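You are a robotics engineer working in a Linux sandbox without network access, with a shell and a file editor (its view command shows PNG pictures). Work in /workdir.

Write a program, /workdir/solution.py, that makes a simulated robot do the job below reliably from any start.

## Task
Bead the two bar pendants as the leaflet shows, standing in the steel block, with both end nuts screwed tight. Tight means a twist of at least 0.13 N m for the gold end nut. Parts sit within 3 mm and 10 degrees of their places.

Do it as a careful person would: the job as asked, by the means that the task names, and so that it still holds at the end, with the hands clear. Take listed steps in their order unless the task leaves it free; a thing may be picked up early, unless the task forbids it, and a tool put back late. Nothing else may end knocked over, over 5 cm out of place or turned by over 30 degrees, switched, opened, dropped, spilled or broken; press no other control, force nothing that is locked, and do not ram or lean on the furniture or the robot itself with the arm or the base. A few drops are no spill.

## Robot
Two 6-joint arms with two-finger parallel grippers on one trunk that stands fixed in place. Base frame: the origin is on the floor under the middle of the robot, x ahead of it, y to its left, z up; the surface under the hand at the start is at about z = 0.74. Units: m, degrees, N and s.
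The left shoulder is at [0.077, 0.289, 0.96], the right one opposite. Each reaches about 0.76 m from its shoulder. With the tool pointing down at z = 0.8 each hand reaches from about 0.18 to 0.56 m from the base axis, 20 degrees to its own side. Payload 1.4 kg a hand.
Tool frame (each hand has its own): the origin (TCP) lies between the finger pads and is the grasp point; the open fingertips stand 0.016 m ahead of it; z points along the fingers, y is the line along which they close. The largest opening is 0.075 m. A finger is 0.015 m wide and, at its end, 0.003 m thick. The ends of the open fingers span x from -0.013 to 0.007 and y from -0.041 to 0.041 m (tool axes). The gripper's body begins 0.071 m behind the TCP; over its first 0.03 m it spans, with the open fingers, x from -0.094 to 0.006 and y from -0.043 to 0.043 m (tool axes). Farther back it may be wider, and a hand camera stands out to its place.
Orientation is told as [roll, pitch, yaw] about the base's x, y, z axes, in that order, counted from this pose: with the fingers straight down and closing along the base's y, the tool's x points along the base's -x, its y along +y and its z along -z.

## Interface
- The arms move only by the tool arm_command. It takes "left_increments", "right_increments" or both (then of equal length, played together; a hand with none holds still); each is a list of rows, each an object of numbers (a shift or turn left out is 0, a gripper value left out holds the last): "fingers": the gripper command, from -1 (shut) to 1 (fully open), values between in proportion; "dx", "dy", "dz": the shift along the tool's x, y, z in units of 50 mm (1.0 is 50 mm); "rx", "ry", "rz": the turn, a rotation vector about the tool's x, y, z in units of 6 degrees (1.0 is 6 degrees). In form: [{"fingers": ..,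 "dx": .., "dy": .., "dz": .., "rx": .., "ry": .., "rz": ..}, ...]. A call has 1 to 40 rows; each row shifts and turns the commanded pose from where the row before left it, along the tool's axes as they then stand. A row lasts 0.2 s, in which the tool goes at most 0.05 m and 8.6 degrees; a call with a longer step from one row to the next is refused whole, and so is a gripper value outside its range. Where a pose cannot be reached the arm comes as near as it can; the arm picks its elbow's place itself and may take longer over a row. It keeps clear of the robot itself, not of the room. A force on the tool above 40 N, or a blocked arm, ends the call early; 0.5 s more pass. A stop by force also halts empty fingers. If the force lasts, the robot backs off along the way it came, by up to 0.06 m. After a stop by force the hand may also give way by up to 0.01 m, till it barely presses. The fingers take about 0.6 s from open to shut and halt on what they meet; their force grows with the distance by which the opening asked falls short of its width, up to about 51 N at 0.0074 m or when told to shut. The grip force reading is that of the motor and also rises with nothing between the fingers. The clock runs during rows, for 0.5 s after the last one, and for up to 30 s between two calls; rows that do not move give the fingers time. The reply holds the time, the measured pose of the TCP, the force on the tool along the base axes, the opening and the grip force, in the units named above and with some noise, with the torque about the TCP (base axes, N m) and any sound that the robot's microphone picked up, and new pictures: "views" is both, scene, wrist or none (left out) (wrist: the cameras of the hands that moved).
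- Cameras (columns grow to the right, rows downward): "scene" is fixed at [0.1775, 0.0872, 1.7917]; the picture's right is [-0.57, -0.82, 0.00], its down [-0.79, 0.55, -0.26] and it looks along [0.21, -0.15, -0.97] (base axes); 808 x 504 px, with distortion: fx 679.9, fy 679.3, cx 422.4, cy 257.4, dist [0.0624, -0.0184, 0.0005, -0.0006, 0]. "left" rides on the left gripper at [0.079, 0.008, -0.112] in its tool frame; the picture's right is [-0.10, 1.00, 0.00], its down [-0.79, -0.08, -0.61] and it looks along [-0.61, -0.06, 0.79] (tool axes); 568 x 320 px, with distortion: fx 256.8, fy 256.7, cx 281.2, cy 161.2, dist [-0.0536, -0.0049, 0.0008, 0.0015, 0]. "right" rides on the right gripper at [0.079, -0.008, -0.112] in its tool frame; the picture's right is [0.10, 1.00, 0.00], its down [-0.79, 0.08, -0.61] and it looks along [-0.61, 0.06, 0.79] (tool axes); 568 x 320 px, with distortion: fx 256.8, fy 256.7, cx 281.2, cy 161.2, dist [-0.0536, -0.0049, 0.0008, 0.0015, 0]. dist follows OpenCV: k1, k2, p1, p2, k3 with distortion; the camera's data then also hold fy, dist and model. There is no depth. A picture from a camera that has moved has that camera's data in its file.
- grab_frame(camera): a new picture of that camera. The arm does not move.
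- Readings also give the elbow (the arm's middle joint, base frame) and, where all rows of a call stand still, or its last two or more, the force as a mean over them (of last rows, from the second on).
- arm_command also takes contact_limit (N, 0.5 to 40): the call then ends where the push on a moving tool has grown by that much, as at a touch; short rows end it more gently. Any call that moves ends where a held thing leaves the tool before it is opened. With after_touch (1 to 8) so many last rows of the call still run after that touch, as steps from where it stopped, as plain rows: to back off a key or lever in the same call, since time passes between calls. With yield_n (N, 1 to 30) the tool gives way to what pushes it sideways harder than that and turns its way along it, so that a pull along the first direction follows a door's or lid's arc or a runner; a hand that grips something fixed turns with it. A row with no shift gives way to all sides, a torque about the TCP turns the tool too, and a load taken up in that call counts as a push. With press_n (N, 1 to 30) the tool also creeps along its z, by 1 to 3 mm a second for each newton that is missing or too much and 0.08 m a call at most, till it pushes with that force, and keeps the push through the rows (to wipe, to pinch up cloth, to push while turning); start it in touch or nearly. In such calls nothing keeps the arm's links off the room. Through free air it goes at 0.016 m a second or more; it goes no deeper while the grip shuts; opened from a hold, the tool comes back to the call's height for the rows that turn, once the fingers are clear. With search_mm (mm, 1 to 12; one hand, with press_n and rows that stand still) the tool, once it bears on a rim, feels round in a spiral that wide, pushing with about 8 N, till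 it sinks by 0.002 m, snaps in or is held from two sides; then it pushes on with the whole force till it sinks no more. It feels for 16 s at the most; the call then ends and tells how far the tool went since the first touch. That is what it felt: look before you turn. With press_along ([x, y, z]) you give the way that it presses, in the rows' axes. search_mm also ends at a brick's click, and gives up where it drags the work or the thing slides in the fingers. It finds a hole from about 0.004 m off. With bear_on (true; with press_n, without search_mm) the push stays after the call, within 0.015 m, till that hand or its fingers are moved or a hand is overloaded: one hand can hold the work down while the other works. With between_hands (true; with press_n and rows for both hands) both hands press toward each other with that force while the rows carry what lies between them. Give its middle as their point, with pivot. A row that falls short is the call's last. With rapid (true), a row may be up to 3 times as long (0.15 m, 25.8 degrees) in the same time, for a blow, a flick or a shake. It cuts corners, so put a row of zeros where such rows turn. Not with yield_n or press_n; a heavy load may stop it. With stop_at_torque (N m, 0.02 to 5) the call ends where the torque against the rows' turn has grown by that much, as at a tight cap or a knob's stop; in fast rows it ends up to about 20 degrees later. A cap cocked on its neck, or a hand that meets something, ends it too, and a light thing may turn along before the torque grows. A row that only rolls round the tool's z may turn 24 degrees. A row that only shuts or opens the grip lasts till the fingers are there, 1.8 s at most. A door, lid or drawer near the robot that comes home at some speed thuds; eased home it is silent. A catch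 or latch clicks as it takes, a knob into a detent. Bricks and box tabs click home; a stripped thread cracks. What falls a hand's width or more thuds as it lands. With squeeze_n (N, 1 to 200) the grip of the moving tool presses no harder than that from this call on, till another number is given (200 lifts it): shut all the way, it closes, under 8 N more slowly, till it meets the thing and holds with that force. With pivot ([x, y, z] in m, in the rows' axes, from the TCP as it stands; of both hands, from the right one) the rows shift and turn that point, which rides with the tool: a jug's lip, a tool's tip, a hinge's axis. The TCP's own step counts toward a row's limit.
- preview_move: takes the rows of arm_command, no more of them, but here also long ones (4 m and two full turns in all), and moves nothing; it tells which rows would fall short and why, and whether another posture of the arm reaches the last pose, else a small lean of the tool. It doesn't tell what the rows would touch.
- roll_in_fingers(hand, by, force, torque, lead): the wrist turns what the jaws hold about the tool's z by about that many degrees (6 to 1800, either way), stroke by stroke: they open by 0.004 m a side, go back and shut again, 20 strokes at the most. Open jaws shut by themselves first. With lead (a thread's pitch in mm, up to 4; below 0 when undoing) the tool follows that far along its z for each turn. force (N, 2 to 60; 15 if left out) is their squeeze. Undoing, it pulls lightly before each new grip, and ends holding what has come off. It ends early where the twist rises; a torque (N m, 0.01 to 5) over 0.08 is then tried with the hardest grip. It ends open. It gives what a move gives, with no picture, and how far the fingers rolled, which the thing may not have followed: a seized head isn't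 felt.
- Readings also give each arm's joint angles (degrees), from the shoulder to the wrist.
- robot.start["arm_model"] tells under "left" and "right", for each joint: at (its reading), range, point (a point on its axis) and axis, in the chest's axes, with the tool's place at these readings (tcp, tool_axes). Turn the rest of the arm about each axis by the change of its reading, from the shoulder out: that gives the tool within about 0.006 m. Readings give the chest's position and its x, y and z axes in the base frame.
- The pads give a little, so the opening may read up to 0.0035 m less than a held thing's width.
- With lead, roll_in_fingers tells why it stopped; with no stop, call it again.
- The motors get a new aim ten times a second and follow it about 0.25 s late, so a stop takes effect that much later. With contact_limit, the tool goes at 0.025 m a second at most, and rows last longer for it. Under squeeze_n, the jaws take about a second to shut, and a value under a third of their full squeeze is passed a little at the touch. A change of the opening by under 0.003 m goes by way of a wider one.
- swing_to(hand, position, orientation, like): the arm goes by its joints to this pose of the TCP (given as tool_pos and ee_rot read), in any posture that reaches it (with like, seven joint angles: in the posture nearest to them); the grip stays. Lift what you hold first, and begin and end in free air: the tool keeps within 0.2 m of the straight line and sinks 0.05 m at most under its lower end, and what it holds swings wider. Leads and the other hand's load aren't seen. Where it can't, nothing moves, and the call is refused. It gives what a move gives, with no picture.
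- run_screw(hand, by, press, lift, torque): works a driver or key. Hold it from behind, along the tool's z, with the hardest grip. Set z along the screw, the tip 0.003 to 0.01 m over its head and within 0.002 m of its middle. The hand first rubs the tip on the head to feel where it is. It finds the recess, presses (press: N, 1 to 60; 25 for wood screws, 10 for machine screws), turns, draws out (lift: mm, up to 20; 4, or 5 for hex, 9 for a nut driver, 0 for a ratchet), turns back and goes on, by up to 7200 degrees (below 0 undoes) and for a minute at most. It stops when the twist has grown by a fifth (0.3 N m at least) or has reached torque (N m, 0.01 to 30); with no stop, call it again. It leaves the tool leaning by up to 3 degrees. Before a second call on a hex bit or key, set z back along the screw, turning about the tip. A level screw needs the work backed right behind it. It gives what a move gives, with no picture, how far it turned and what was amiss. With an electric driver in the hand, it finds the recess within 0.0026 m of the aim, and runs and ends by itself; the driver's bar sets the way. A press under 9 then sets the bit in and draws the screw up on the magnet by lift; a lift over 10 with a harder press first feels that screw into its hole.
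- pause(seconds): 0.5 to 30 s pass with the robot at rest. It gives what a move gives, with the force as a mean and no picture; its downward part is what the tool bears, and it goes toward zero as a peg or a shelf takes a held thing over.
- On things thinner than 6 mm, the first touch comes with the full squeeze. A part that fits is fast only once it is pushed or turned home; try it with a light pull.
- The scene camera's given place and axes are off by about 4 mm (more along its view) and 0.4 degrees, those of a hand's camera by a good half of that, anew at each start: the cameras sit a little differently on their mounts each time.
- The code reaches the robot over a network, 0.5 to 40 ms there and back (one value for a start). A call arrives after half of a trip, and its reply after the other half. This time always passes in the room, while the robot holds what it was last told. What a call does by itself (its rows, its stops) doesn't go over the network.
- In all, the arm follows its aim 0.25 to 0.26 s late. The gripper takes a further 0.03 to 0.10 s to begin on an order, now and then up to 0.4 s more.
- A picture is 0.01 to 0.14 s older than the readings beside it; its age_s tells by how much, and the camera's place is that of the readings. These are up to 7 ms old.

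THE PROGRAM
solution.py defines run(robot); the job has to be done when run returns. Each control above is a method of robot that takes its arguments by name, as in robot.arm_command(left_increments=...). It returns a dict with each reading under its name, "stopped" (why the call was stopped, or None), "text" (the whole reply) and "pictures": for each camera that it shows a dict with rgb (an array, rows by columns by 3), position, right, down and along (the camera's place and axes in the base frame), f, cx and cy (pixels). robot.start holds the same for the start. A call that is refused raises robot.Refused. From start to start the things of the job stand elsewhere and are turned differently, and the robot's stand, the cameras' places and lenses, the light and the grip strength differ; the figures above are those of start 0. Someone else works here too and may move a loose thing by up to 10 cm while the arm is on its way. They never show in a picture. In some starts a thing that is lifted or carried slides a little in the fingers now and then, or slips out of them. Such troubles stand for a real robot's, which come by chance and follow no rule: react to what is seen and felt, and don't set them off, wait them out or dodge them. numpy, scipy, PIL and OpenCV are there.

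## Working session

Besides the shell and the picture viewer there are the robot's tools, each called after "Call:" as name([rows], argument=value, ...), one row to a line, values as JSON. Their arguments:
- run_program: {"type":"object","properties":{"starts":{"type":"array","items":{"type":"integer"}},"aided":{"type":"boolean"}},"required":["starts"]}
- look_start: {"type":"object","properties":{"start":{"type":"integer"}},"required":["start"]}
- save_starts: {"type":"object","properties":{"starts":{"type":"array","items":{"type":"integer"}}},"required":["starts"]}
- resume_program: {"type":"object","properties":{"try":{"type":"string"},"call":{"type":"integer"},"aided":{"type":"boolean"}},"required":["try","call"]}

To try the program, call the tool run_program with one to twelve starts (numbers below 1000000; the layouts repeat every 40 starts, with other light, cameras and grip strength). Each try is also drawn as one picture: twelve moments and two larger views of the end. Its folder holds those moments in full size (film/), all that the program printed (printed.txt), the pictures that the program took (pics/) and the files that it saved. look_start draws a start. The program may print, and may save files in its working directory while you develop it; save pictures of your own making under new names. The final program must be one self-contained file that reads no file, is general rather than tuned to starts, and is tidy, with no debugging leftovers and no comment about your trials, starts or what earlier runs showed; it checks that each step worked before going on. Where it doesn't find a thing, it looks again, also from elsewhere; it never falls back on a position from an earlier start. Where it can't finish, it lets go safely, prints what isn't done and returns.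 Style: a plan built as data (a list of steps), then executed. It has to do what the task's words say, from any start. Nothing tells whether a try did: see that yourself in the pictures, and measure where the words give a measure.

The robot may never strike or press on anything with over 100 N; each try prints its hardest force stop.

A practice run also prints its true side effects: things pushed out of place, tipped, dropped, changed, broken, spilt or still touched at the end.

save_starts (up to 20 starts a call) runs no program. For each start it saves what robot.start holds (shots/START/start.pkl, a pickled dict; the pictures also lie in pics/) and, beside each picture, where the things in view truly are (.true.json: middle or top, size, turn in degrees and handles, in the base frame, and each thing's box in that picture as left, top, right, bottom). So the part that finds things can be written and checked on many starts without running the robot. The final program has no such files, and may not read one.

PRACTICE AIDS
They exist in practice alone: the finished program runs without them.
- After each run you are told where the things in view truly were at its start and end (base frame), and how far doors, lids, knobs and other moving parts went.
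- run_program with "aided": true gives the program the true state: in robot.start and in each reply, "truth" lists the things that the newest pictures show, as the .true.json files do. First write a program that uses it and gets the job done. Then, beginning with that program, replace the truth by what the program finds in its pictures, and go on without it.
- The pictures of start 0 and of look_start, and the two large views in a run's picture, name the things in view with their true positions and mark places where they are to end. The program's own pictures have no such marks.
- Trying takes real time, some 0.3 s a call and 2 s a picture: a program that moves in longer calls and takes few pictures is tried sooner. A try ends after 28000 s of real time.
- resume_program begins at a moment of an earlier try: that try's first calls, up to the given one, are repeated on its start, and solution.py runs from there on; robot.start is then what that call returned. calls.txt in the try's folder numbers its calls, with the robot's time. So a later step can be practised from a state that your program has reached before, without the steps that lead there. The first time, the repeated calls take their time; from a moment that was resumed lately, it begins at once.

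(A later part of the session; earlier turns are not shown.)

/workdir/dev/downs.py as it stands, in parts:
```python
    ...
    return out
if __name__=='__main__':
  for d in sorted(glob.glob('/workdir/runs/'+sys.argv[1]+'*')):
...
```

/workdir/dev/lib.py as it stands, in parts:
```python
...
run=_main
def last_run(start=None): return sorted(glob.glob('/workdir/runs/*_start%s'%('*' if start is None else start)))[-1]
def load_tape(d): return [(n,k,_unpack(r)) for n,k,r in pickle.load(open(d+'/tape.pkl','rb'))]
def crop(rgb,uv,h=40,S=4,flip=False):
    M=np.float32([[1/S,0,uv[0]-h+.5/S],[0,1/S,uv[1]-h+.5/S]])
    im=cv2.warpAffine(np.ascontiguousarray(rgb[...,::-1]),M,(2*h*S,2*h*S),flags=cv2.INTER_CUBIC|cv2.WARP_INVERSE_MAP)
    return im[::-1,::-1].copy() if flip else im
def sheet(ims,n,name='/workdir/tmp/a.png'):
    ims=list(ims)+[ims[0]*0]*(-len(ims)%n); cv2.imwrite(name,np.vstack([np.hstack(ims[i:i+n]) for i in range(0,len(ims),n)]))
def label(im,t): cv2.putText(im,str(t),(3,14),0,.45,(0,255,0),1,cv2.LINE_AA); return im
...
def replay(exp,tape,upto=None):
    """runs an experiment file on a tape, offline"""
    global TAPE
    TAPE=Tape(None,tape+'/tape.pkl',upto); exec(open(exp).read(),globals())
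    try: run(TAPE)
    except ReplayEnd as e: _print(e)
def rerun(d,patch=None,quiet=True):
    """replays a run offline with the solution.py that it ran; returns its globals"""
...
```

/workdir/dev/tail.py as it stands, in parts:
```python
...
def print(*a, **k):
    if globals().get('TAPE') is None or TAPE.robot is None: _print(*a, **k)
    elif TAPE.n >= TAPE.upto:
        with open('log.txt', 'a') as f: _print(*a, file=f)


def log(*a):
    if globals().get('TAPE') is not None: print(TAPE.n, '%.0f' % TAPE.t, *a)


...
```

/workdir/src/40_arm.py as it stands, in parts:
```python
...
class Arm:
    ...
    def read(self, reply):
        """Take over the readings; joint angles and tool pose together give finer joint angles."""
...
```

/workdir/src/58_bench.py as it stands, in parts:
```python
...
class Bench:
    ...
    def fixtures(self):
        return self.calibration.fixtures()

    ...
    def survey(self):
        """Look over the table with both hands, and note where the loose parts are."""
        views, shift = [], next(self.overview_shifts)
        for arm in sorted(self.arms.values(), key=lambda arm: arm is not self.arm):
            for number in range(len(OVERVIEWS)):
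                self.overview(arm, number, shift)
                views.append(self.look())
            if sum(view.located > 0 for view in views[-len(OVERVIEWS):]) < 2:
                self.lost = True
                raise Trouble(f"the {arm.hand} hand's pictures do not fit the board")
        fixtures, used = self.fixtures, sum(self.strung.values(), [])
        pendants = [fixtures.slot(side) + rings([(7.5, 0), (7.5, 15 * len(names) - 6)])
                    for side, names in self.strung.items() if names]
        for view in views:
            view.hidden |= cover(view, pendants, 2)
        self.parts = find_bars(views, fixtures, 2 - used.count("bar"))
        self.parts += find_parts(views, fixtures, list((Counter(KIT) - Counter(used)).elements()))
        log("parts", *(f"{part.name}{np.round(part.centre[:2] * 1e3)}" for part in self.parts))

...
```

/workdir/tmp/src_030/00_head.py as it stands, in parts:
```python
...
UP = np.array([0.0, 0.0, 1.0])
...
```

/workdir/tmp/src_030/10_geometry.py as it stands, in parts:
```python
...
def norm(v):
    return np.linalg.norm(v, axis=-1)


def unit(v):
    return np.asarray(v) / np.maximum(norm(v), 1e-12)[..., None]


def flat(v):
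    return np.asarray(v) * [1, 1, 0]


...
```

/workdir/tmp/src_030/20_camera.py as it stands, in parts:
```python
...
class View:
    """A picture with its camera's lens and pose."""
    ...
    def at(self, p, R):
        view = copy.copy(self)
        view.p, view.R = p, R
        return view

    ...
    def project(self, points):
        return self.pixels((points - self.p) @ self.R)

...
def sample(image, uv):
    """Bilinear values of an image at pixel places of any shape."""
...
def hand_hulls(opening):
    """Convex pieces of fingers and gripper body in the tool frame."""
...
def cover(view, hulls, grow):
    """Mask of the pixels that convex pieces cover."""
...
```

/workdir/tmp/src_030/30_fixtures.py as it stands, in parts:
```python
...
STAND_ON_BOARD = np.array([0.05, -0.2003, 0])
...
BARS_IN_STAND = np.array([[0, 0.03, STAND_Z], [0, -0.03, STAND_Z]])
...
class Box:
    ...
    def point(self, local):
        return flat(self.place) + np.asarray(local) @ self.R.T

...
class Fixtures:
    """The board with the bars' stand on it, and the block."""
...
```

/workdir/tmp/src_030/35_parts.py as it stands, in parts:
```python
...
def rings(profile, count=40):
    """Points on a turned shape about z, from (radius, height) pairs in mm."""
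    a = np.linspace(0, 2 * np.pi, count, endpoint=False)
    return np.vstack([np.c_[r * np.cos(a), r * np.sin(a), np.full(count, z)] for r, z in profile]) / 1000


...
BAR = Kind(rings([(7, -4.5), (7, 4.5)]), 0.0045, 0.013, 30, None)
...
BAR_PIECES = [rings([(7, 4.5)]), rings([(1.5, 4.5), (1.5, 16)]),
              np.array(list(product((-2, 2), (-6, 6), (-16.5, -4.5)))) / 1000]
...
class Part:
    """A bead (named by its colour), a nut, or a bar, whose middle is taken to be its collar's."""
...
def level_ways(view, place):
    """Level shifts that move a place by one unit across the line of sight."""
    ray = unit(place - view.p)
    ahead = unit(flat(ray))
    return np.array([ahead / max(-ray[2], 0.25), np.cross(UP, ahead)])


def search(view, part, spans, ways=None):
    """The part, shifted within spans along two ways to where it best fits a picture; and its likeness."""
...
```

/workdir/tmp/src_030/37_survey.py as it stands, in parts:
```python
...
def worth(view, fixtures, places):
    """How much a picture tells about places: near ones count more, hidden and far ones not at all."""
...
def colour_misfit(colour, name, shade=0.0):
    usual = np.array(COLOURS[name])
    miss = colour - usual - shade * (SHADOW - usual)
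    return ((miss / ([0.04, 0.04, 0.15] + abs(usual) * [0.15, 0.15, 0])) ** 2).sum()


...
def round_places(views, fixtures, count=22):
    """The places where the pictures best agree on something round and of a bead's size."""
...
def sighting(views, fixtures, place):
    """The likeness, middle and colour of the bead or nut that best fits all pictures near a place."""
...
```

```bash
cd /workdir && grep -n "=====\|parts\|hold\|shut\|SLID\|seat " runs/031_start213/log.txt | head -40 | cut -c1-200; python3 - <<'E'
exec(open('/workdir/dev/lib.py').read())
for d in ('runs/030_start180','runs/031_start213'):
    T=pickle.load(open(d+'/tape.pkl','rb'))
    last=None
    for i,(n,k,r) in enumerate(T):
        for t in r.get('truth') or []:
            if 'bar' in t['name'] and t.get('tilt',0)>20: last=(i,t)
    print(d,len(T),last)
E
```

```text
1:0 0 ===== seat bar left 0
17:29 56 parts bar[ 525. -378.] bar[ 525. -318.] black[532. 228.] red[ 414. -183.] green[340. -68.] yellow[460. 211.] blue[622.  53.] pink[475. 121.] blue[694.  77.] purple[420.  73.] nut[ 422. -286.]
32:38 73 shut 12.9
34:39 75 hold [ 1.25  0.13 14.57] [-0.23  0.12  0.09] 0.29
36:40 79 hold [ 1.25  0.13 14.57] [ 0.  0. -0.] 0.3
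50:52 96 ===== seat bar right 0
63:59 108 shut 12.6
65:60 110 hold [ 0.39  0.   14.88] [-0.94  0.    0.35] 0.21
67:61 114 SLID 1.9236743894972397 0.15
68:61 114 hold [ 1.31 -0.03 16.61] [ 0.93 -0.03  1.73] 0.14
83:seat bar (right): the fingers do not hold the part
84:72 126 ===== seat bar right 1
98:105 179 parts bar[ 525. -318.] black[533. 228.] green[340. -68.] blue[621.  53.] red[ 415. -183.] purple[419.  74.] pink[475. 121.] blue[693.  77.] yellow[460. 210.] nut[ 423. -286.] white[ 383. -2
102:seat bar (right): the bar part is not where it was seen
103:109 191 ===== seat bar right 2
117:132 233 parts bar[ 525. -378.] red[ 415. -183.] black[533. 228.] green[341. -68.] yellow[461. 211.] purple[420.  74.] blue[622.  54.] blue[694.  78.] pink[475. 122.] white[ 413. -142.] nut[ 423. -
121:seat bar (right): the bar part is not where it was seen
122:135 244 ===== seat bar right 3
138:170 304 parts bar[ 525. -318.] red[ 415. -183.] green[340. -68.] black[533. 228.] blue[621.  53.] yellow[461. 211.] purple[419.  74.] blue[694.  78.] pink[475. 122.] white[ 412. -142.] nut[ 423. -
142:seat bar (right): the bar part is not where it was seen
143:171 311 ===== seat bar right 4
157:194 353 parts bar[ 525. -378.] black[533. 228.] red[ 414. -183.] green[340. -68.] yellow[461. 211.] blue[621.  53.] pink[475. 122.] purple[420.  73.] blue[694.  77.] white[ 383. -219.] white[ 412.
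161:seat bar (right): the bar part is not where it was seen
162:198 366 ===== seat bar right 5
176:231 417 parts bar[ 525. -318.] black[532. 228.] green[340. -68.] blue[621.  53.] red[ 414. -183.] purple[420.  74.] pink[474. 121.] blue[694.  77.] yellow[460. 210.] nut[ 422. -286.] white[ 383. -
180:seat bar (right): the bar part is not where it was seen
181:Not done: seat bar (right)
runs/030_start180 173 (172, {'name': 'gold pendant bar', 'centre': [0.363, -0.187, 0.757], 'size': [0.014, 0.014, 0.076], 'yaw': 88.0, 'tilt': 91, 'foot_top_z': [0.745, 0.768]})
runs/031_start213 245 (244, {'name': 'gold pendant bar', 'centre': [0.447, -0.156, 0.783], 'size': [0.014, 0.014, 0.076], 'yaw': 116.0, 'tilt': 91, 'foot_top_z': [0.772, 0.793]})
```

```bash
cd /workdir && cat > dev/surveys.py <<'E'
"""surveys.py out pattern...: collects every survey of the runs (views, fixtures, truth in the program's frame)"""
exec(open('/workdir/dev/lib.py').read())
def pk(v): return dict(rgb=cv2.imencode('.png',v.rgb)[1],p=v.p,R=v.R,f=v.f,c=v.c,dist=v.dist,hidden=np.packbits(v.hidden),located=v.located,grey=v.grey)
def unpk(o):
    rgb=cv2.imdecode(o['rgb'],1)
    v=View(dict(rgb=rgb,position=o['p'],right=o['R'][:,0],down=o['R'][:,1],along=o['R'][:,2],f=o['f'][0],fy=o['f'][1],cx=o['c'][0],cy=o['c'][1],dist=o['dist']))
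    v.hidden=np.unpackbits(o['hidden']).reshape(rgb.shape[:2])>0; v.located=o['located']; v.grey=o['grey']; return v
def collect(pats,limit):
  out=[]
  for d in sorted(sum((glob.glob('/workdir/runs/'+p+'*/tape.pkl') for p in pats),[])):
    d=d[:-9]; n=[0]
    def patch(G):
        f0=G['find_parts']
        def fp(views,fixtures,names,*a,**k):
            T=G['TAPE']; b=[t for _,_,r in T.log for t in r.get('truth') or [] if 'board' in t['name']][0]
            off=flat(fixtures.board.place-b['centre']); bars=[]
            for _,_,r in T.log[-16:]:
                for t in r.get('truth') or []:
                    if 'bar' in t['name'] and 'pendant' in t['name'] and not any(norm(np.array(t['centre'])+off-u['centre'])<.01 for u in bars): bars.append(dict(t,centre=np.array(t['centre'])+off))
            out.append(dict(run=d.split('/')[-1],call=T.n,views=[pk(v) for v in views],board=fixtures.board.place,block=fixtures.block.place,names=list(names),bars=bars))
            n[0]+=1
            if n[0]>=limit(d): raise G['ReplayEnd']('done')
            return f0(views,fixtures,names,*a,**k)
        G['find_parts']=fp
    rerun(d,patch)
  return out
if __name__=='__main__' and len(sys.argv)>2:
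    out=collect(sys.argv[3:],lambda d:int(sys.argv[2])); pickle.dump(out,open('/workdir/tmp/'+sys.argv[1],'wb'))
    for o in out: print(o['run'],o['call'],[(np.round(b['centre'],3),b['tilt'],b['yaw']) for b in o['bars']])
E
(time python3 dev/surveys.py sA.pkl 9 030_start180 031_start213 > tmp/o0.txt 2>&1 &  time python3 dev/surveys.py sB.pkl 1 030_start17 030_start182 030_start187 030_start188 030_start19 030_start2 031_start197 > tmp/o1.txt 2>&1; wait); cut -c1-200 tmp/o0.txt tmp/o1.txt
```

```text
030_start180 22 [(array([ 0.41, -0.13,  0.79]), 0, -90.0), (array([ 0.41, -0.19,  0.79]), 0, -90.0)]
030_start180 68 [(array([0.37, 0.08, 0.8 ]), 0, -88.0), (array([ 0.35, -0.19,  0.76]), 91, 88.0)]
030_start180 92 [(array([0.37, 0.08, 0.8 ]), 0, -88.0), (array([ 0.35, -0.19,  0.76]), 91, 88.0)]
030_start180 117 [(array([0.37, 0.08, 0.8 ]), 0, -88.0), (array([ 0.35, -0.19,  0.76]), 91, 88.0)]
030_start180 133 [(array([0.37, 0.08, 0.8 ]), 0, -88.0), (array([ 0.35, -0.19,  0.76]), 91, 88.0)]
030_start180 157 [(array([0.37, 0.08, 0.8 ]), 0, -88.0), (array([ 0.35, -0.19,  0.76]), 91, 88.0)]
031_start213 29 [(array([ 0.53, -0.32,  0.79]), 0, -90.0), (array([ 0.53, -0.38,  0.79]), 0, -90.0)]
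031_start213 105 [(array([ 0.48, -0.11,  0.8 ]), 0, -90.0), (array([ 0.45, -0.15,  0.78]), 91, 116.0)]
031_start213 132 [(array([ 0.48, -0.11,  0.8 ]), 0, -90.0), (array([ 0.45, -0.15,  0.78]), 91, 116.0)]
031_start213 170 [(array([ 0.48, -0.11,  0.8 ]), 0, -90.0), (array([ 0.45, -0.15,  0.78]), 91, 116.0)]
031_start213 194 [(array([ 0.48, -0.11,  0.8 ]), 0, -90.0), (array([ 0.45, -0.15,  0.78]), 91, 116.0)]
031_start213 231 [(array([ 0.48, -0.11,  0.8 ]), 0, -90.0), (array([ 0.45, -0.15,  0.78]), 91, 116.0)]
  end: ReplayEnd('done')
  end: ReplayEnd('done')
  end: ReplayEnd('done')
  end: ReplayEnd('done')
  end: ReplayEnd('done')
  end: ReplayEnd('done')
  end: ReplayEnd('done')
  end: ReplayEnd('done')
  end: ReplayEnd('done')
  end: ReplayEnd('done')
  end: ReplayEnd('done')
030_start176 24 [(array([ 0.37, -0.27,  0.79]), 0, -90.0), (array([ 0.37, -0.33,  0.79]), 0, -90.0)]
030_start182 20 [(array([ 0.38, -0.27,  0.79]), 0, -90.0), (array([ 0.38, -0.33,  0.79]), 0, -90.0)]
030_start187 22 [(array([ 0.41, -0.28,  0.79]), 0, -90.0), (array([ 0.41, -0.34,  0.79]), 0, -90.0)]
030_start188 28 [(array([ 0.53, -0.17,  0.79]), 0, -90.0), (array([ 0.53, -0.23,  0.79]), 0, -90.0)]
030_start191 24 [(array([ 0.47, -0.13,  0.79]), 0, -90.0), (array([ 0.47, -0.19,  0.79]), 0, -90.0)]
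030_start201 28 [(array([ 0.53, -0.22,  0.79]), 0, -90.0), (array([ 0.53, -0.28,  0.79]), 0, -90.0)]
030_start211 24 [(array([ 0.49, -0.27,  0.79]), 0, -90.0), (array([ 0.49, -0.33,  0.79]), 0, -90.0)]
030_start213 29 [(array([ 0.52, -0.32,  0.79]), 0, -90.0), (array([ 0.52, -0.38,  0.79]), 0, -90.0)]
030_start214 18 [(array([ 0.43, -0.17,  0.79]), 0, -90.0), (array([ 0.43, -0.23,  0.79]), 0, -90.0)]
030_start215 30 [(array([ 0.53, -0.22,  0.79]), 0, -90.0), (array([ 0.53, -0.28,  0.79]), 0, -90.0)]
031_start197 24 [(array([ 0.41, -0.27,  0.79]), 0, -90.0), (array([ 0.41, -0.33,  0.79]), 0, -90.0)]
real	1m2.785s
user	1m0.987s
sys	0m0.633s

real	1m4.587s
user	1m1.201s
sys	0m2.191s
```

```bash
cd /workdir && cat > tmp/t.py <<'E'
exec(open('/workdir/dev/surveys.py').read().split("def collect")[0])
A=pickle.load(open('tmp/sA.pkl','rb'))
ims=[]
for o in (A[1],A[7],A[8]):
    F=Fixtures(o['board'],o['block']); c=o['bars'][1]['centre']
    vs=[unpk(v) for v in o['views']]
    w=[float(worth(v,F,c)) for v in vs]; print(np.round(w,2))
    for i in np.argsort(w)[::-1][:4]:
        ims.append(label(crop(vs[i].rgb,vs[i].project(c),60,3),f'{i} {w[i]:.2f}'))
sheet(ims,4)
E
python3 tmp/t.py
```

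```text
[0.3  0.   0.   0.32 0.2  0.05 0.12 0.   0.   0.  ]
[0.23 0.66 0.   0.   0.   0.2  0.57 0.19 0.   0.  ]
[0.22 0.45 0.43 0.24 0.   0.2  0.38 0.24 0.   0.  ]
```

View /workdir/tmp/a.png

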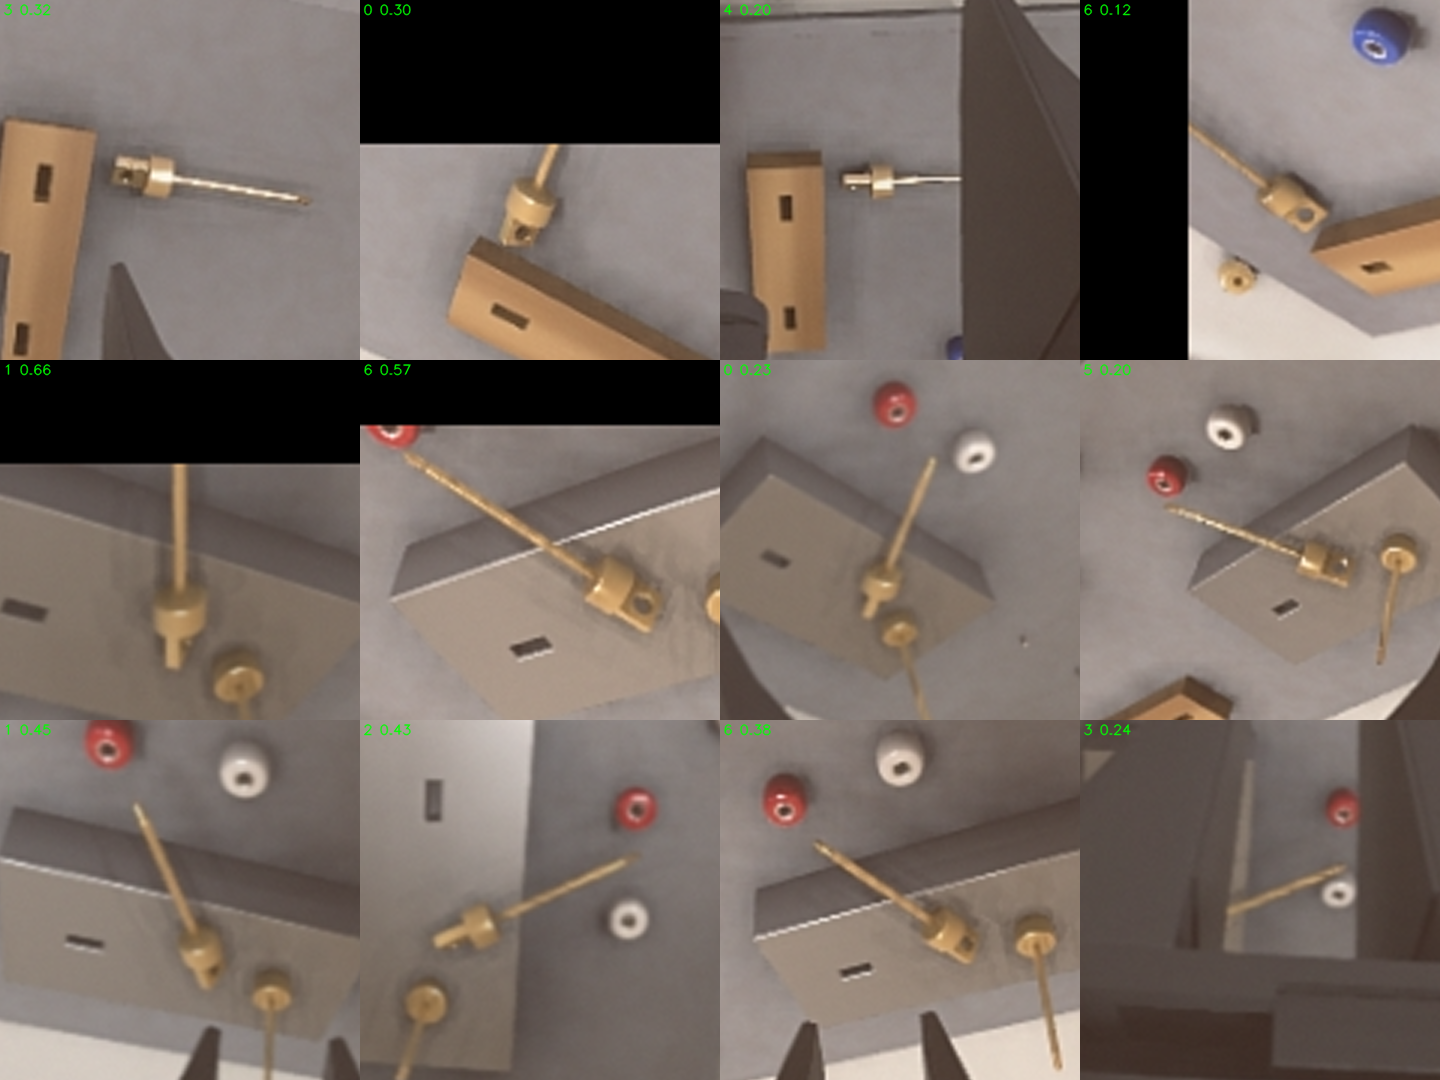

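```bash
cd /workdir && cat > tmp/t.py <<'E'
exec(open('/workdir/dev/surveys.py').read().split("def collect")[0])
import time
A=pickle.load(open('tmp/sA.pkl','rb'))+pickle.load(open('tmp/sB.pkl','rb'))
short=BAR_PIECES[1]; long_=rings([(1.5,4.5),(1.5,58)])
for o in A:
    F=Fixtures(o['board'],o['block']); vs=[unpk(v) for v in o['views']]; s=o['run'][-7:]+' %3d'%o['call']
    for place in F.board.point(STAND_ON_BOARD + BARS_IN_STAND):
        bar=Part('bar',place+BAR.half*UP); w=np.array([worth(v,F,bar.centre+.01*UP) for v in vs]); r=[]
        for rod in (short,long_):
            BAR_PIECES[1]=rod
            sc=[search(v,bar,(.004,.004))[1] if k else 0 for v,k in zip(vs,w)]; r.append(w@sc/(w.sum()+.03))
        dark=[]
        for v,k in zip(vs,w):
            if not k: dark.append(0); continue
            inner=place+np.array(list(product((-.001,0,.001),np.linspace(-.004,.004,5),[0])))@F.board.R.T
            outer=place+np.array(list(product((-.011,.011),np.linspace(-.008,.008,5),[0])))@F.board.R.T
            dark.append(np.median(sample(v.logs,v.project(inner)).mean(1))-np.median(sample(v.logs,v.project(outer)).mean(1)))
        s+='  | %.2f %.2f dark %.2f w %.1f'%(*r,w@dark/w.sum(),w.sum())
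    if o['bars'][1]['tilt']>20:
        b=o['bars'][1]; P=round_places(vs,F); d=norm(flat(P-b['centre'])); i=np.argsort(abs(d-.0215))[:1]
        for j in np.flatnonzero(d<.04):
            sc,c,col=sighting(vs,F,P[j]); s+=f'\n      #{j} {np.round((c-b["centre"])*1e3)} {sc:.2f} {col} {colour_misfit(col,"nut"):.0f}'
    print(s)
E
time python3 tmp/t.py
```

```text
tart180  22  | 0.28 0.34 dark -0.05 w 1.3  | 0.33 0.39 dark 0.04 w 1.3
tart180  68  | 0.20 0.15 dark -0.60 w 1.7  | 0.19 0.14 dark -0.65 w 1.4
      #12 [ 9.  1. -1.] 0.30 [ 0.12 -0.24  0.04] 0
      #20 [11. 28. -1.] 0.18 [-0.01  0.01  0.03] 16
tart180  92  | 0.17 0.10 dark -0.53 w 1.1  | 0.20 0.12 dark -0.52 w 0.9
      #11 [ 9.  0. -1.] 0.34 [ 0.14 -0.27 -0.06] 1
tart180 117  | 0.19 0.13 dark -0.68 w 1.7  | 0.18 0.12 dark -0.59 w 0.8
      #11 [ 9.  1. -1.] 0.33 [ 0.13 -0.25 -0.08] 1
tart180 133  | 0.17 0.11 dark -0.64 w 1.3  | 0.18 0.14 dark -0.61 w 1.3
      #11 [ 9.  0. -1.] 0.31 [ 0.13 -0.24 -0.04] 1
      #19 [21. 13. -1.] 0.12 [ 0.   -0.   -0.16] 16
tart180 157  | 0.20 0.15 dark -0.59 w 1.7  | 0.19 0.15 dark -0.64 w 1.4
      #11 [ 9. -0. -1.] 0.33 [ 0.12 -0.23  0.04] 0
      #20 [ -6. -13.  -1.] 0.17 [-0.01  0.    0.04] 15
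tart213  29  | 0.23 0.31 dark -0.02 w 1.4  | 0.30 0.36 dark 0.07 w 1.4
tart213 105  | 0.21 0.14 dark -0.64 w 1.7  | 0.20 0.16 dark -0.62 w 1.5
      #11 [-34.  12. -27.] 0.54 [ 0.02 -0.02  0.12] 11
      #12 [20. 11. -1.] 0.33 [ 0.14 -0.28 -0.08] 1
      #14 [13. -6.  1.] 0.18 [ 0.03 -0.05 -0.06] 9
      #16 [-17.  18. -27.] 0.20 [-0.01  0.01 -0.05] 16
tart213 132  | 0.16 0.07 dark -0.53 w 1.1  | 0.20 0.12 dark -0.55 w 0.8
      #2 [-33.  12. -27.] 0.68 [ 0.01 -0.03  0.26] 13
      #12 [21. 11. -1.] 0.37 [ 0.13 -0.27 -0.04] 1
      #14 [13. -7.  1.] 0.17 [ 0.01 -0.03  0.07] 11
tart213 170  | 0.21 0.16 dark -0.62 w 1.5  | 0.15 0.11 dark -0.57 w 0.7
      #1 [-34.  12. -27.] 0.66 [ 0.01 -0.02  0.27] 14
      #12 [20. 10. -1.] 0.38 [ 0.12 -0.28 -0.02] 1
      #13 [14. -8. -1.] 0.18 [ 0.01 -0.04  0.08] 11
      #18 [ -8. -13. -27.] 0.16 [-0.01  0.02 -0.09] 17
tart213 194  | 0.16 0.10 dark -0.57 w 1.3  | 0.19 0.15 dark -0.56 w 1.3
      #4 [-34.  12. -27.] 0.66 [ 0.01 -0.03  0.23] 13
      #12 [20. 10. -1.] 0.36 [ 0.13 -0.27 -0.09] 1
      #13 [13. -9.  1.] 0.16 [ 0.02 -0.05 -0.01] 9
      #16 [13. 29. -1.] 0.16 [ 0.03 -0.07 -0.06] 8
      #18 [ -7.  -1. -25.] 0.14 [ 0.    0.   -0.18] 17
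tart213 231  | 0.21 0.14 dark -0.62 w 1.7  | 0.19 0.15 dark -0.62 w 1.4
      #11 [-34.  12. -27.] 0.51 [ 0.02 -0.03  0.13] 11
      #12 [19. 11. -1.] 0.35 [ 0.14 -0.28 -0.13] 2
      #13 [13. -6.  1.] 0.21 [ 0.04 -0.05 -0.06] 9
      #16 [-11. -16. -27.] 0.18 [-0.    0.01 -0.1 ] 16
tart176  24  | 0.26 0.31 dark -0.04 w 1.3  | 0.32 0.38 dark 0.03 w 1.3
tart182  20  | 0.27 0.33 dark -0.02 w 1.4  | 0.33 0.38 dark 0.08 w 1.4
tart187  22  | 0.28 0.34 dark -0.01 w 1.3  | 0.32 0.38 dark 0.09 w 1.3
tart188  28  | 0.33 0.39 dark 0.06 w 1.7  | 0.30 0.37 dark 0.03 w 1.3
tart191  24  | 0.31 0.33 dark 0.04 w 1.3  | 0.36 0.41 dark 0.10 w 1.4
tart201  28  | 0.28 0.36 dark -0.03 w 1.6  | 0.30 0.35 dark 0.00 w 1.3
tart211  24  | 0.28 0.35 dark 0.01 w 1.4  | 0.32 0.38 dark 0.08 w 1.3
tart213  29  | 0.24 0.31 dark -0.03 w 1.4  | 0.30 0.36 dark 0.06 w 1.4
tart214  18  | 0.24 0.29 dark -0.04 w 1.3  | 0.29 0.36 dark 0.02 w 1.3
tart215  30  | 0.29 0.36 dark 0.03 w 1.7  | 0.30 0.35 dark 0.04 w 1.3
tart197  24  | 0.27 0.34 dark 0.01 w 1.3  | 0.32 0.38 dark 0.08 w 1.3
real	0m29.241s
user	0m28.133s
sys	0m0.961s
```

```bash
cd /workdir && cat dev/holds.py; cat > tmp/t.py <<'E'
exec(open('/workdir/dev/surveys.py').read().split("def collect")[0])
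out=[]
for d in sorted(glob.glob('/workdir/runs/03[01]_*/tape.pkl'))[int(sys.argv[1])::2]:
    d=d[:-9]
    def patch(G):
        J=G['Job']; s0=J.sight; m0=J.measure_hold; f0=J.string
        def sight(self,view,part,span,*a,**k):
            if part.name=='bar': out.append(dict(kind='sight',run=d[-12:],call=G['TAPE'].n,view=pk(view),centre=part.centre.copy(),span=span))
            return s0(self,view,part,span,*a,**k)
        def mh(self,view):
            h=self.hold; arm=h.arm; T=G['TAPE']
            if h.part.name=='bar':
                v=view.at(*arm.mount); v.hidden=cover(v,hand_hulls(arm.opening),1)
                b=[t for _,_,r in T.log for t in r.get('truth') or [] if 'board' in t['name']][0]; off=flat(self.fixtures.board.place-b['centre'])
                tr=[t for t in T.truth if 'pendant bar' in t['name']]; p,R=arm.pose
                t=min(tr,key=lambda t:norm(t['centre']+off-p))
                out.append(dict(kind='hold',run=d[-12:],call=T.n,view=pk(v),point=h.point,axis=h.axis,up=R[2],up0=self.up_at_grip,R=R,true=(t['centre']+off-p)@R,tilt=t['tilt'],opening=arm.opening))
            return m0(self,view)
        J.sight=sight; J.measure_hold=mh
        G['PLAN'][:]=G['PLAN'][:2]
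        def stop(self): raise G['ReplayEnd']('done')
        J.free_hand=lambda self,**k: stop(self)
    rerun(d,patch)
pickle.dump(out,open('tmp/bars%s.pkl'%sys.argv[1],'wb')); print(len(out))
E
(python3 tmp/t.py 0 > tmp/o0.txt 2>&1 & python3 tmp/t.py 1 > tmp/o1.txt 2>&1; wait); tail -n 2 tmp/o0.txt tmp/o1.txt
```

```text
"""holds.py RUN: true place of the held part in the tool frame (through the program's calibration) at each measure_hold"""
exec(open('/workdir/dev/lib.py').read())
def collect(d):
    rows=[]
    def patch(G):
        J=G['Job']; m0=J.measure_hold
        def mh(self,view):
            before=self.hold.point; m0(self,view); T=G['TAPE']
            allt=[t for n,k,r in T.log[:40] for t in r.get('truth') or []]
            B=np.array([t for t in allt if 'board' in t['name']][0]['centre'])*[1,1,0]
            arm=self.arm; p,R=arm.pose; nm=self.hold.part.name
            c=[t for t in T.truth if nm in t['name'].split()]
            if not c: return
            w=[self.fixtures.board.point(np.array(t['centre'])-B) for t in c]; k=int(np.argmin([norm(x-p) for x in w]))
            true=w[k]-(0.0215*R@self.hold.axis if nm=='bar' else 0)
            v=view.at(*arm.mount)
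            rows.append(dict(run=d,n=T.n,name=nm,hand=arm.hand,before=before,est=self.hold.point,axis=self.hold.axis,true=(true-p)@R,tilt=c[k]['tilt'],yaw=c[k]['yaw'],R=R,p=p,id=id(self.hold.part),located=view.located,opening=arm.opening,
                 view=dict(rgb=cv2.imencode('.png',v.rgb)[1],p=v.p,R=v.R,f=v.f,c=v.c,dist=v.dist,opening=arm.opening)))
        J.measure_hold=mh
    rerun(d,patch); return rows
if __name__=='__main__':
    for d in sorted(glob.glob('/workdir/runs/'+sys.argv[1]+'*')):
        if len(sys.argv)>2 and int(d[-1])%2!=int(sys.argv[2]): continue
        if not _os.path.exists(d+"/tape.pkl"): continue
        pickle.dump(collect(d),open(d+'/holds.pkl','wb'))
==> tmp/o0.txt <==
  end: ReplayEnd('done')
64

==> tmp/o1.txt <==
  end: ReplayEnd('done')
56
```

```bash
cd /workdir && cat > tmp/t2.py <<'E'
exec(open('/workdir/dev/surveys.py').read().split("def collect")[0])
D=pickle.load(open('tmp/bars0.pkl','rb'))+pickle.load(open('tmp/bars1.pkl','rb'))
short=BAR_PIECES[1]; long_=rings([(1.5,4.5),(1.5,57.2),(.9,58)])
R=[]
for o in D:
    if o['kind']!='sight': continue
    v=unpk(o['view']); r=[]
    for rod in (short,long_):
        BAR_PIECES[1]=rod; s,sc=search(v,Part('bar',o['centre']),(o['span'],)*2); r.append((s.centre,sc))
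    d=(r[1][0]-r[0][0]); W=level_ways(v,o['centre']); R.append([o['span'],r[0][1],r[1][1],d@unit(W[0])*1e3,d@W[1]*1e3])
R=np.array(R)
for sp in (.009,.005):
    k=R[:,0]==sp; print(sp,k.sum()); print(np.percentile(R[k,1:],[0,10,50,90,100],axis=0))
ims=[]
for o in D:
    if o['kind']!='hold': continue
    v=unpk(o['view']); s=''
    true=o['true']-.0215*o['axis']
    for rod in (short,long_):
        BAR_PIECES[1]=rod
        for way in (np.cross(o['up0'],[0,1,0]),o['up']):
            seen,sc=search(v,Part('bar',o['point'],o['axis']),(.009,.0015),np.array([way,[0,1,0]])); s+=' %5.1f %.2f'%((seen.centre-o['point'])@way*1e3,sc)
        s+=' |'
    if o['tilt']>0 or '213' in o['run'] or '176' in o['run']: print(o['run'],o['call'],s,np.round((true-o['point'])*1e3,1),o['tilt'])
    if o['run']=='031_start213': ims.append(label(crop(v.rgb,v.project(o['point']+.02*o['axis']),70,3),o['call']))
sheet(ims,4)
E
python3 tmp/t2.py
```

```text
0.009 30
[[ 0.4   0.51 -0.   -0.  ]
 [ 0.42  0.54 -0.   -0.  ]
 [ 0.45  0.55  0.    0.12]
 [ 0.47  0.57  0.18  0.13]
 [ 0.48  0.57  0.19  0.13]]
0.005 30
[[ 0.39  0.5  -0.    0.  ]
 [ 0.41  0.51 -0.    0.  ]
 [ 0.42  0.52  0.    0.  ]
 [ 0.45  0.54  0.2   0.13]
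 [ 0.47  0.56  0.21  0.13]]
030_start176 33   -0.4 0.32   0.3 0.32 |  -0.4 0.48   0.4 0.48 | [0.4 0.5 0.2] 0
030_start176 34    0.5 0.32  -0.4 0.32 |   0.4 0.45  -0.6 0.45 | [ 0.4 -0.5  0.1] 14
030_start176 51    0.2 0.27  -0.2 0.27 |   0.0 0.44  -0.3 0.44 | [ 0.7  0.6 -0.4] 0
030_start176 52    0.2 0.28  -0.2 0.28 |   0.1 0.44   0.2 0.44 | [ 0.6 -0.1  0.3] 13
030_start182 29    0.0 0.28  -0.2 0.28 |  -0.1 0.43   0.1 0.43 | [ 1.1 -0.2 -0.1] 14
030_start182 48    0.4 0.29  -0.2 0.29 |   0.4 0.41  -0.2 0.42 | [ 0.6  0.2 -0.8] 14
030_start188 36   -0.9 0.27   0.7 0.27 |  -1.0 0.45   1.0 0.45 | [-0.2  0.2 -0.6] 1
030_start188 39    0.1 0.28  -0.3 0.29 |   0.1 0.42  -0.3 0.43 | [ 1.2 -0.5 -0.9] 14
030_start188 78   -0.7 0.29   0.6 0.29 |  -1.0 0.48   0.9 0.48 | [-0.   0.1 -0.3] 1
030_start188 79    0.9 0.28  -0.4 0.29 |   0.1 0.46  -0.3 0.46 | [ 1.  -0.3 -0.6] 14
030_start201 35   -0.7 0.30   0.6 0.29 |  -0.6 0.47   0.8 0.47 | [ 0.3 -0.1 -0.9] 1
030_start201 36   -0.2 0.33   0.0 0.33 |   0.0 0.48   0.0 0.48 | [ 1.1 -0.3 -0.8] 14
030_start201 55   -0.2 0.34   0.0 0.34 |  -0.2 0.48   0.0 0.47 | [ 1.4 -0.7 -0.7] 14
030_start213 36   -0.2 0.31   0.3 0.30 |  -0.2 0.47   0.3 0.46 | [ 0.2  0.7 -0.1] 1
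030_start213 37    0.0 0.29   0.0 0.29 |  -0.4 0.40   0.0 0.40 | [ 1.1  0.5 -0.2] 15
030_start213 56   -0.1 0.30   0.0 0.30 |  -0.4 0.46   0.0 0.46 | [ 0.9  0.5 -0.4] 0
030_start213 57    0.1 0.31  -0.1 0.31 |   0.1 0.46   0.3 0.46 | [ 0.9 -0.4 -0.5] 14
030_start215 39    0.2 0.28  -0.2 0.28 |   0.0 0.43  -0.1 0.43 | [ 0.2 -0.5 -0.5] 14
030_start215 60   -0.4 0.35   0.1 0.35 |  -0.5 0.50   0.2 0.50 | [ 1.7 -0.  -1.3] 14
031_start182 32    0.0 0.27  -0.1 0.27 |  -0.1 0.42  -0.1 0.42 | [ 1.2 -0.2 -0.2] 14
031_start182 54   -0.6 0.27   0.5 0.27 |  -0.7 0.43   0.9 0.43 | [ 0.1 -0.9  0.2] 1
031_start182 55    1.0 0.32  -0.6 0.32 |   1.0 0.41  -0.6 0.42 | [ 0.9 -0.1 -0.4] 13
031_start213 39   -0.2 0.29   0.3 0.29 |  -0.4 0.46   0.3 0.46 | [ 0.4  0.4 -0.3] 1
031_start213 40    0.0 0.30   0.0 0.30 |   0.0 0.41  -0.0 0.41 | [ 0.8  0.3 -0.2] 14
031_start213 60   -1.0 0.21  -7.5 0.28 |  -1.0 0.38  -7.6 0.43 | [ 7.7 -0.3  4.7] 12
031_start213 61    9.5 0.15  -7.5 0.27 |   2.4 0.27  -7.5 0.35 | [ 9.  -0.9  4.3] 24
030_start180 29   -0.6 0.25   0.5 0.24 |  -0.7 0.44   0.6 0.44 | [-7.6 -2.   2.8] 1
030_start180 30    1.1 0.25  -0.9 0.26 |   1.0 0.36  -1.0 0.37 | [ 1.9  0.6 -1.1] 15
030_start187 32   -0.1 0.34   0.0 0.34 |  -0.2 0.48   0.1 0.48 | [ 0.4 -0.4 -0.5] 14
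030_start187 49   -0.1 0.37   0.0 0.37 |  -0.1 0.51   0.1 0.50 | [ 0.7 -0.2 -0.3] 13
030_start191 33    0.2 0.28  -0.3 0.28 |   0.1 0.44  -0.3 0.44 | [0.1 0.3 0.3] 14
030_start191 55   -0.4 0.25   0.1 0.25 |  -0.4 0.35   0.4 0.34 | [0.6 0.2 0.2] 1
030_start191 58    0.2 0.27  -0.4 0.28 |   0.0 0.38  -0.2 0.38 | [ 0.5 -0.5 -0.2] 13
030_start211 32   -0.5 0.29   0.5 0.28 |  -0.6 0.47   0.5 0.46 | [ 0.4 -0.1 -0.9] 1
030_start211 33   -0.2 0.32   0.1 0.31 |  -0.2 0.46   0.0 0.46 | [ 0.2 -0.2 -1.1] 14
030_start211 52   -0.2 0.32  -0.0 0.32 |  -0.4 0.47   0.1 0.47 | [ 1.  -0.4 -1.4] 13
030_start214 26    0.0 0.25  -0.1 0.25 |  -0.2 0.41   0.0 0.41 | [ 1.6 -0.6 -0.6] 14
030_start214 46    0.0 0.30  -0.1 0.31 |  -0.5 0.42  -0.0 0.42 | [ 0.4 -0.6 -0.2] 14
031_start176 33    0.0 0.27  -0.1 0.27 |  -0.2 0.44   0.3 0.44 | [ 1.  -0.2 -0.6] 0
031_start176 34    0.4 0.29  -0.5 0.29 |   0.4 0.43  -0.3 0.44 | [ 0.8 -0.1 -0.2] 14
031_start176 54    0.2 0.28  -0.2 0.28 |   0.2 0.44  -0.2 0.45 | [0.9 0.1 0.3] 0
031_start176 55    0.2 0.29  -0.1 0.29 |   0.2 0.44  -0.1 0.45 | [0.3 0.1 0.5] 14
031_start197 32   -0.2 0.30   0.0 0.29 |  -0.2 0.45   0.0 0.45 | [ 0.5 -0.1 -1.2] 14
031_start197 41    0.0 0.30   0.0 0.30 |   0.0 0.44   0.0 0.44 | [ 1.  -0.5 -0.5] 14
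031_start197 59   -0.5 0.32   0.4 0.31 |  -0.5 0.44   0.4 0.43 | [ 0.6  0.7 -0.3] 1
031_start197 60   -0.4 0.31   0.2 0.31 |  -0.2 0.44   0.1 0.44 | [ 0.6 -0.7 -0.4] 13
```

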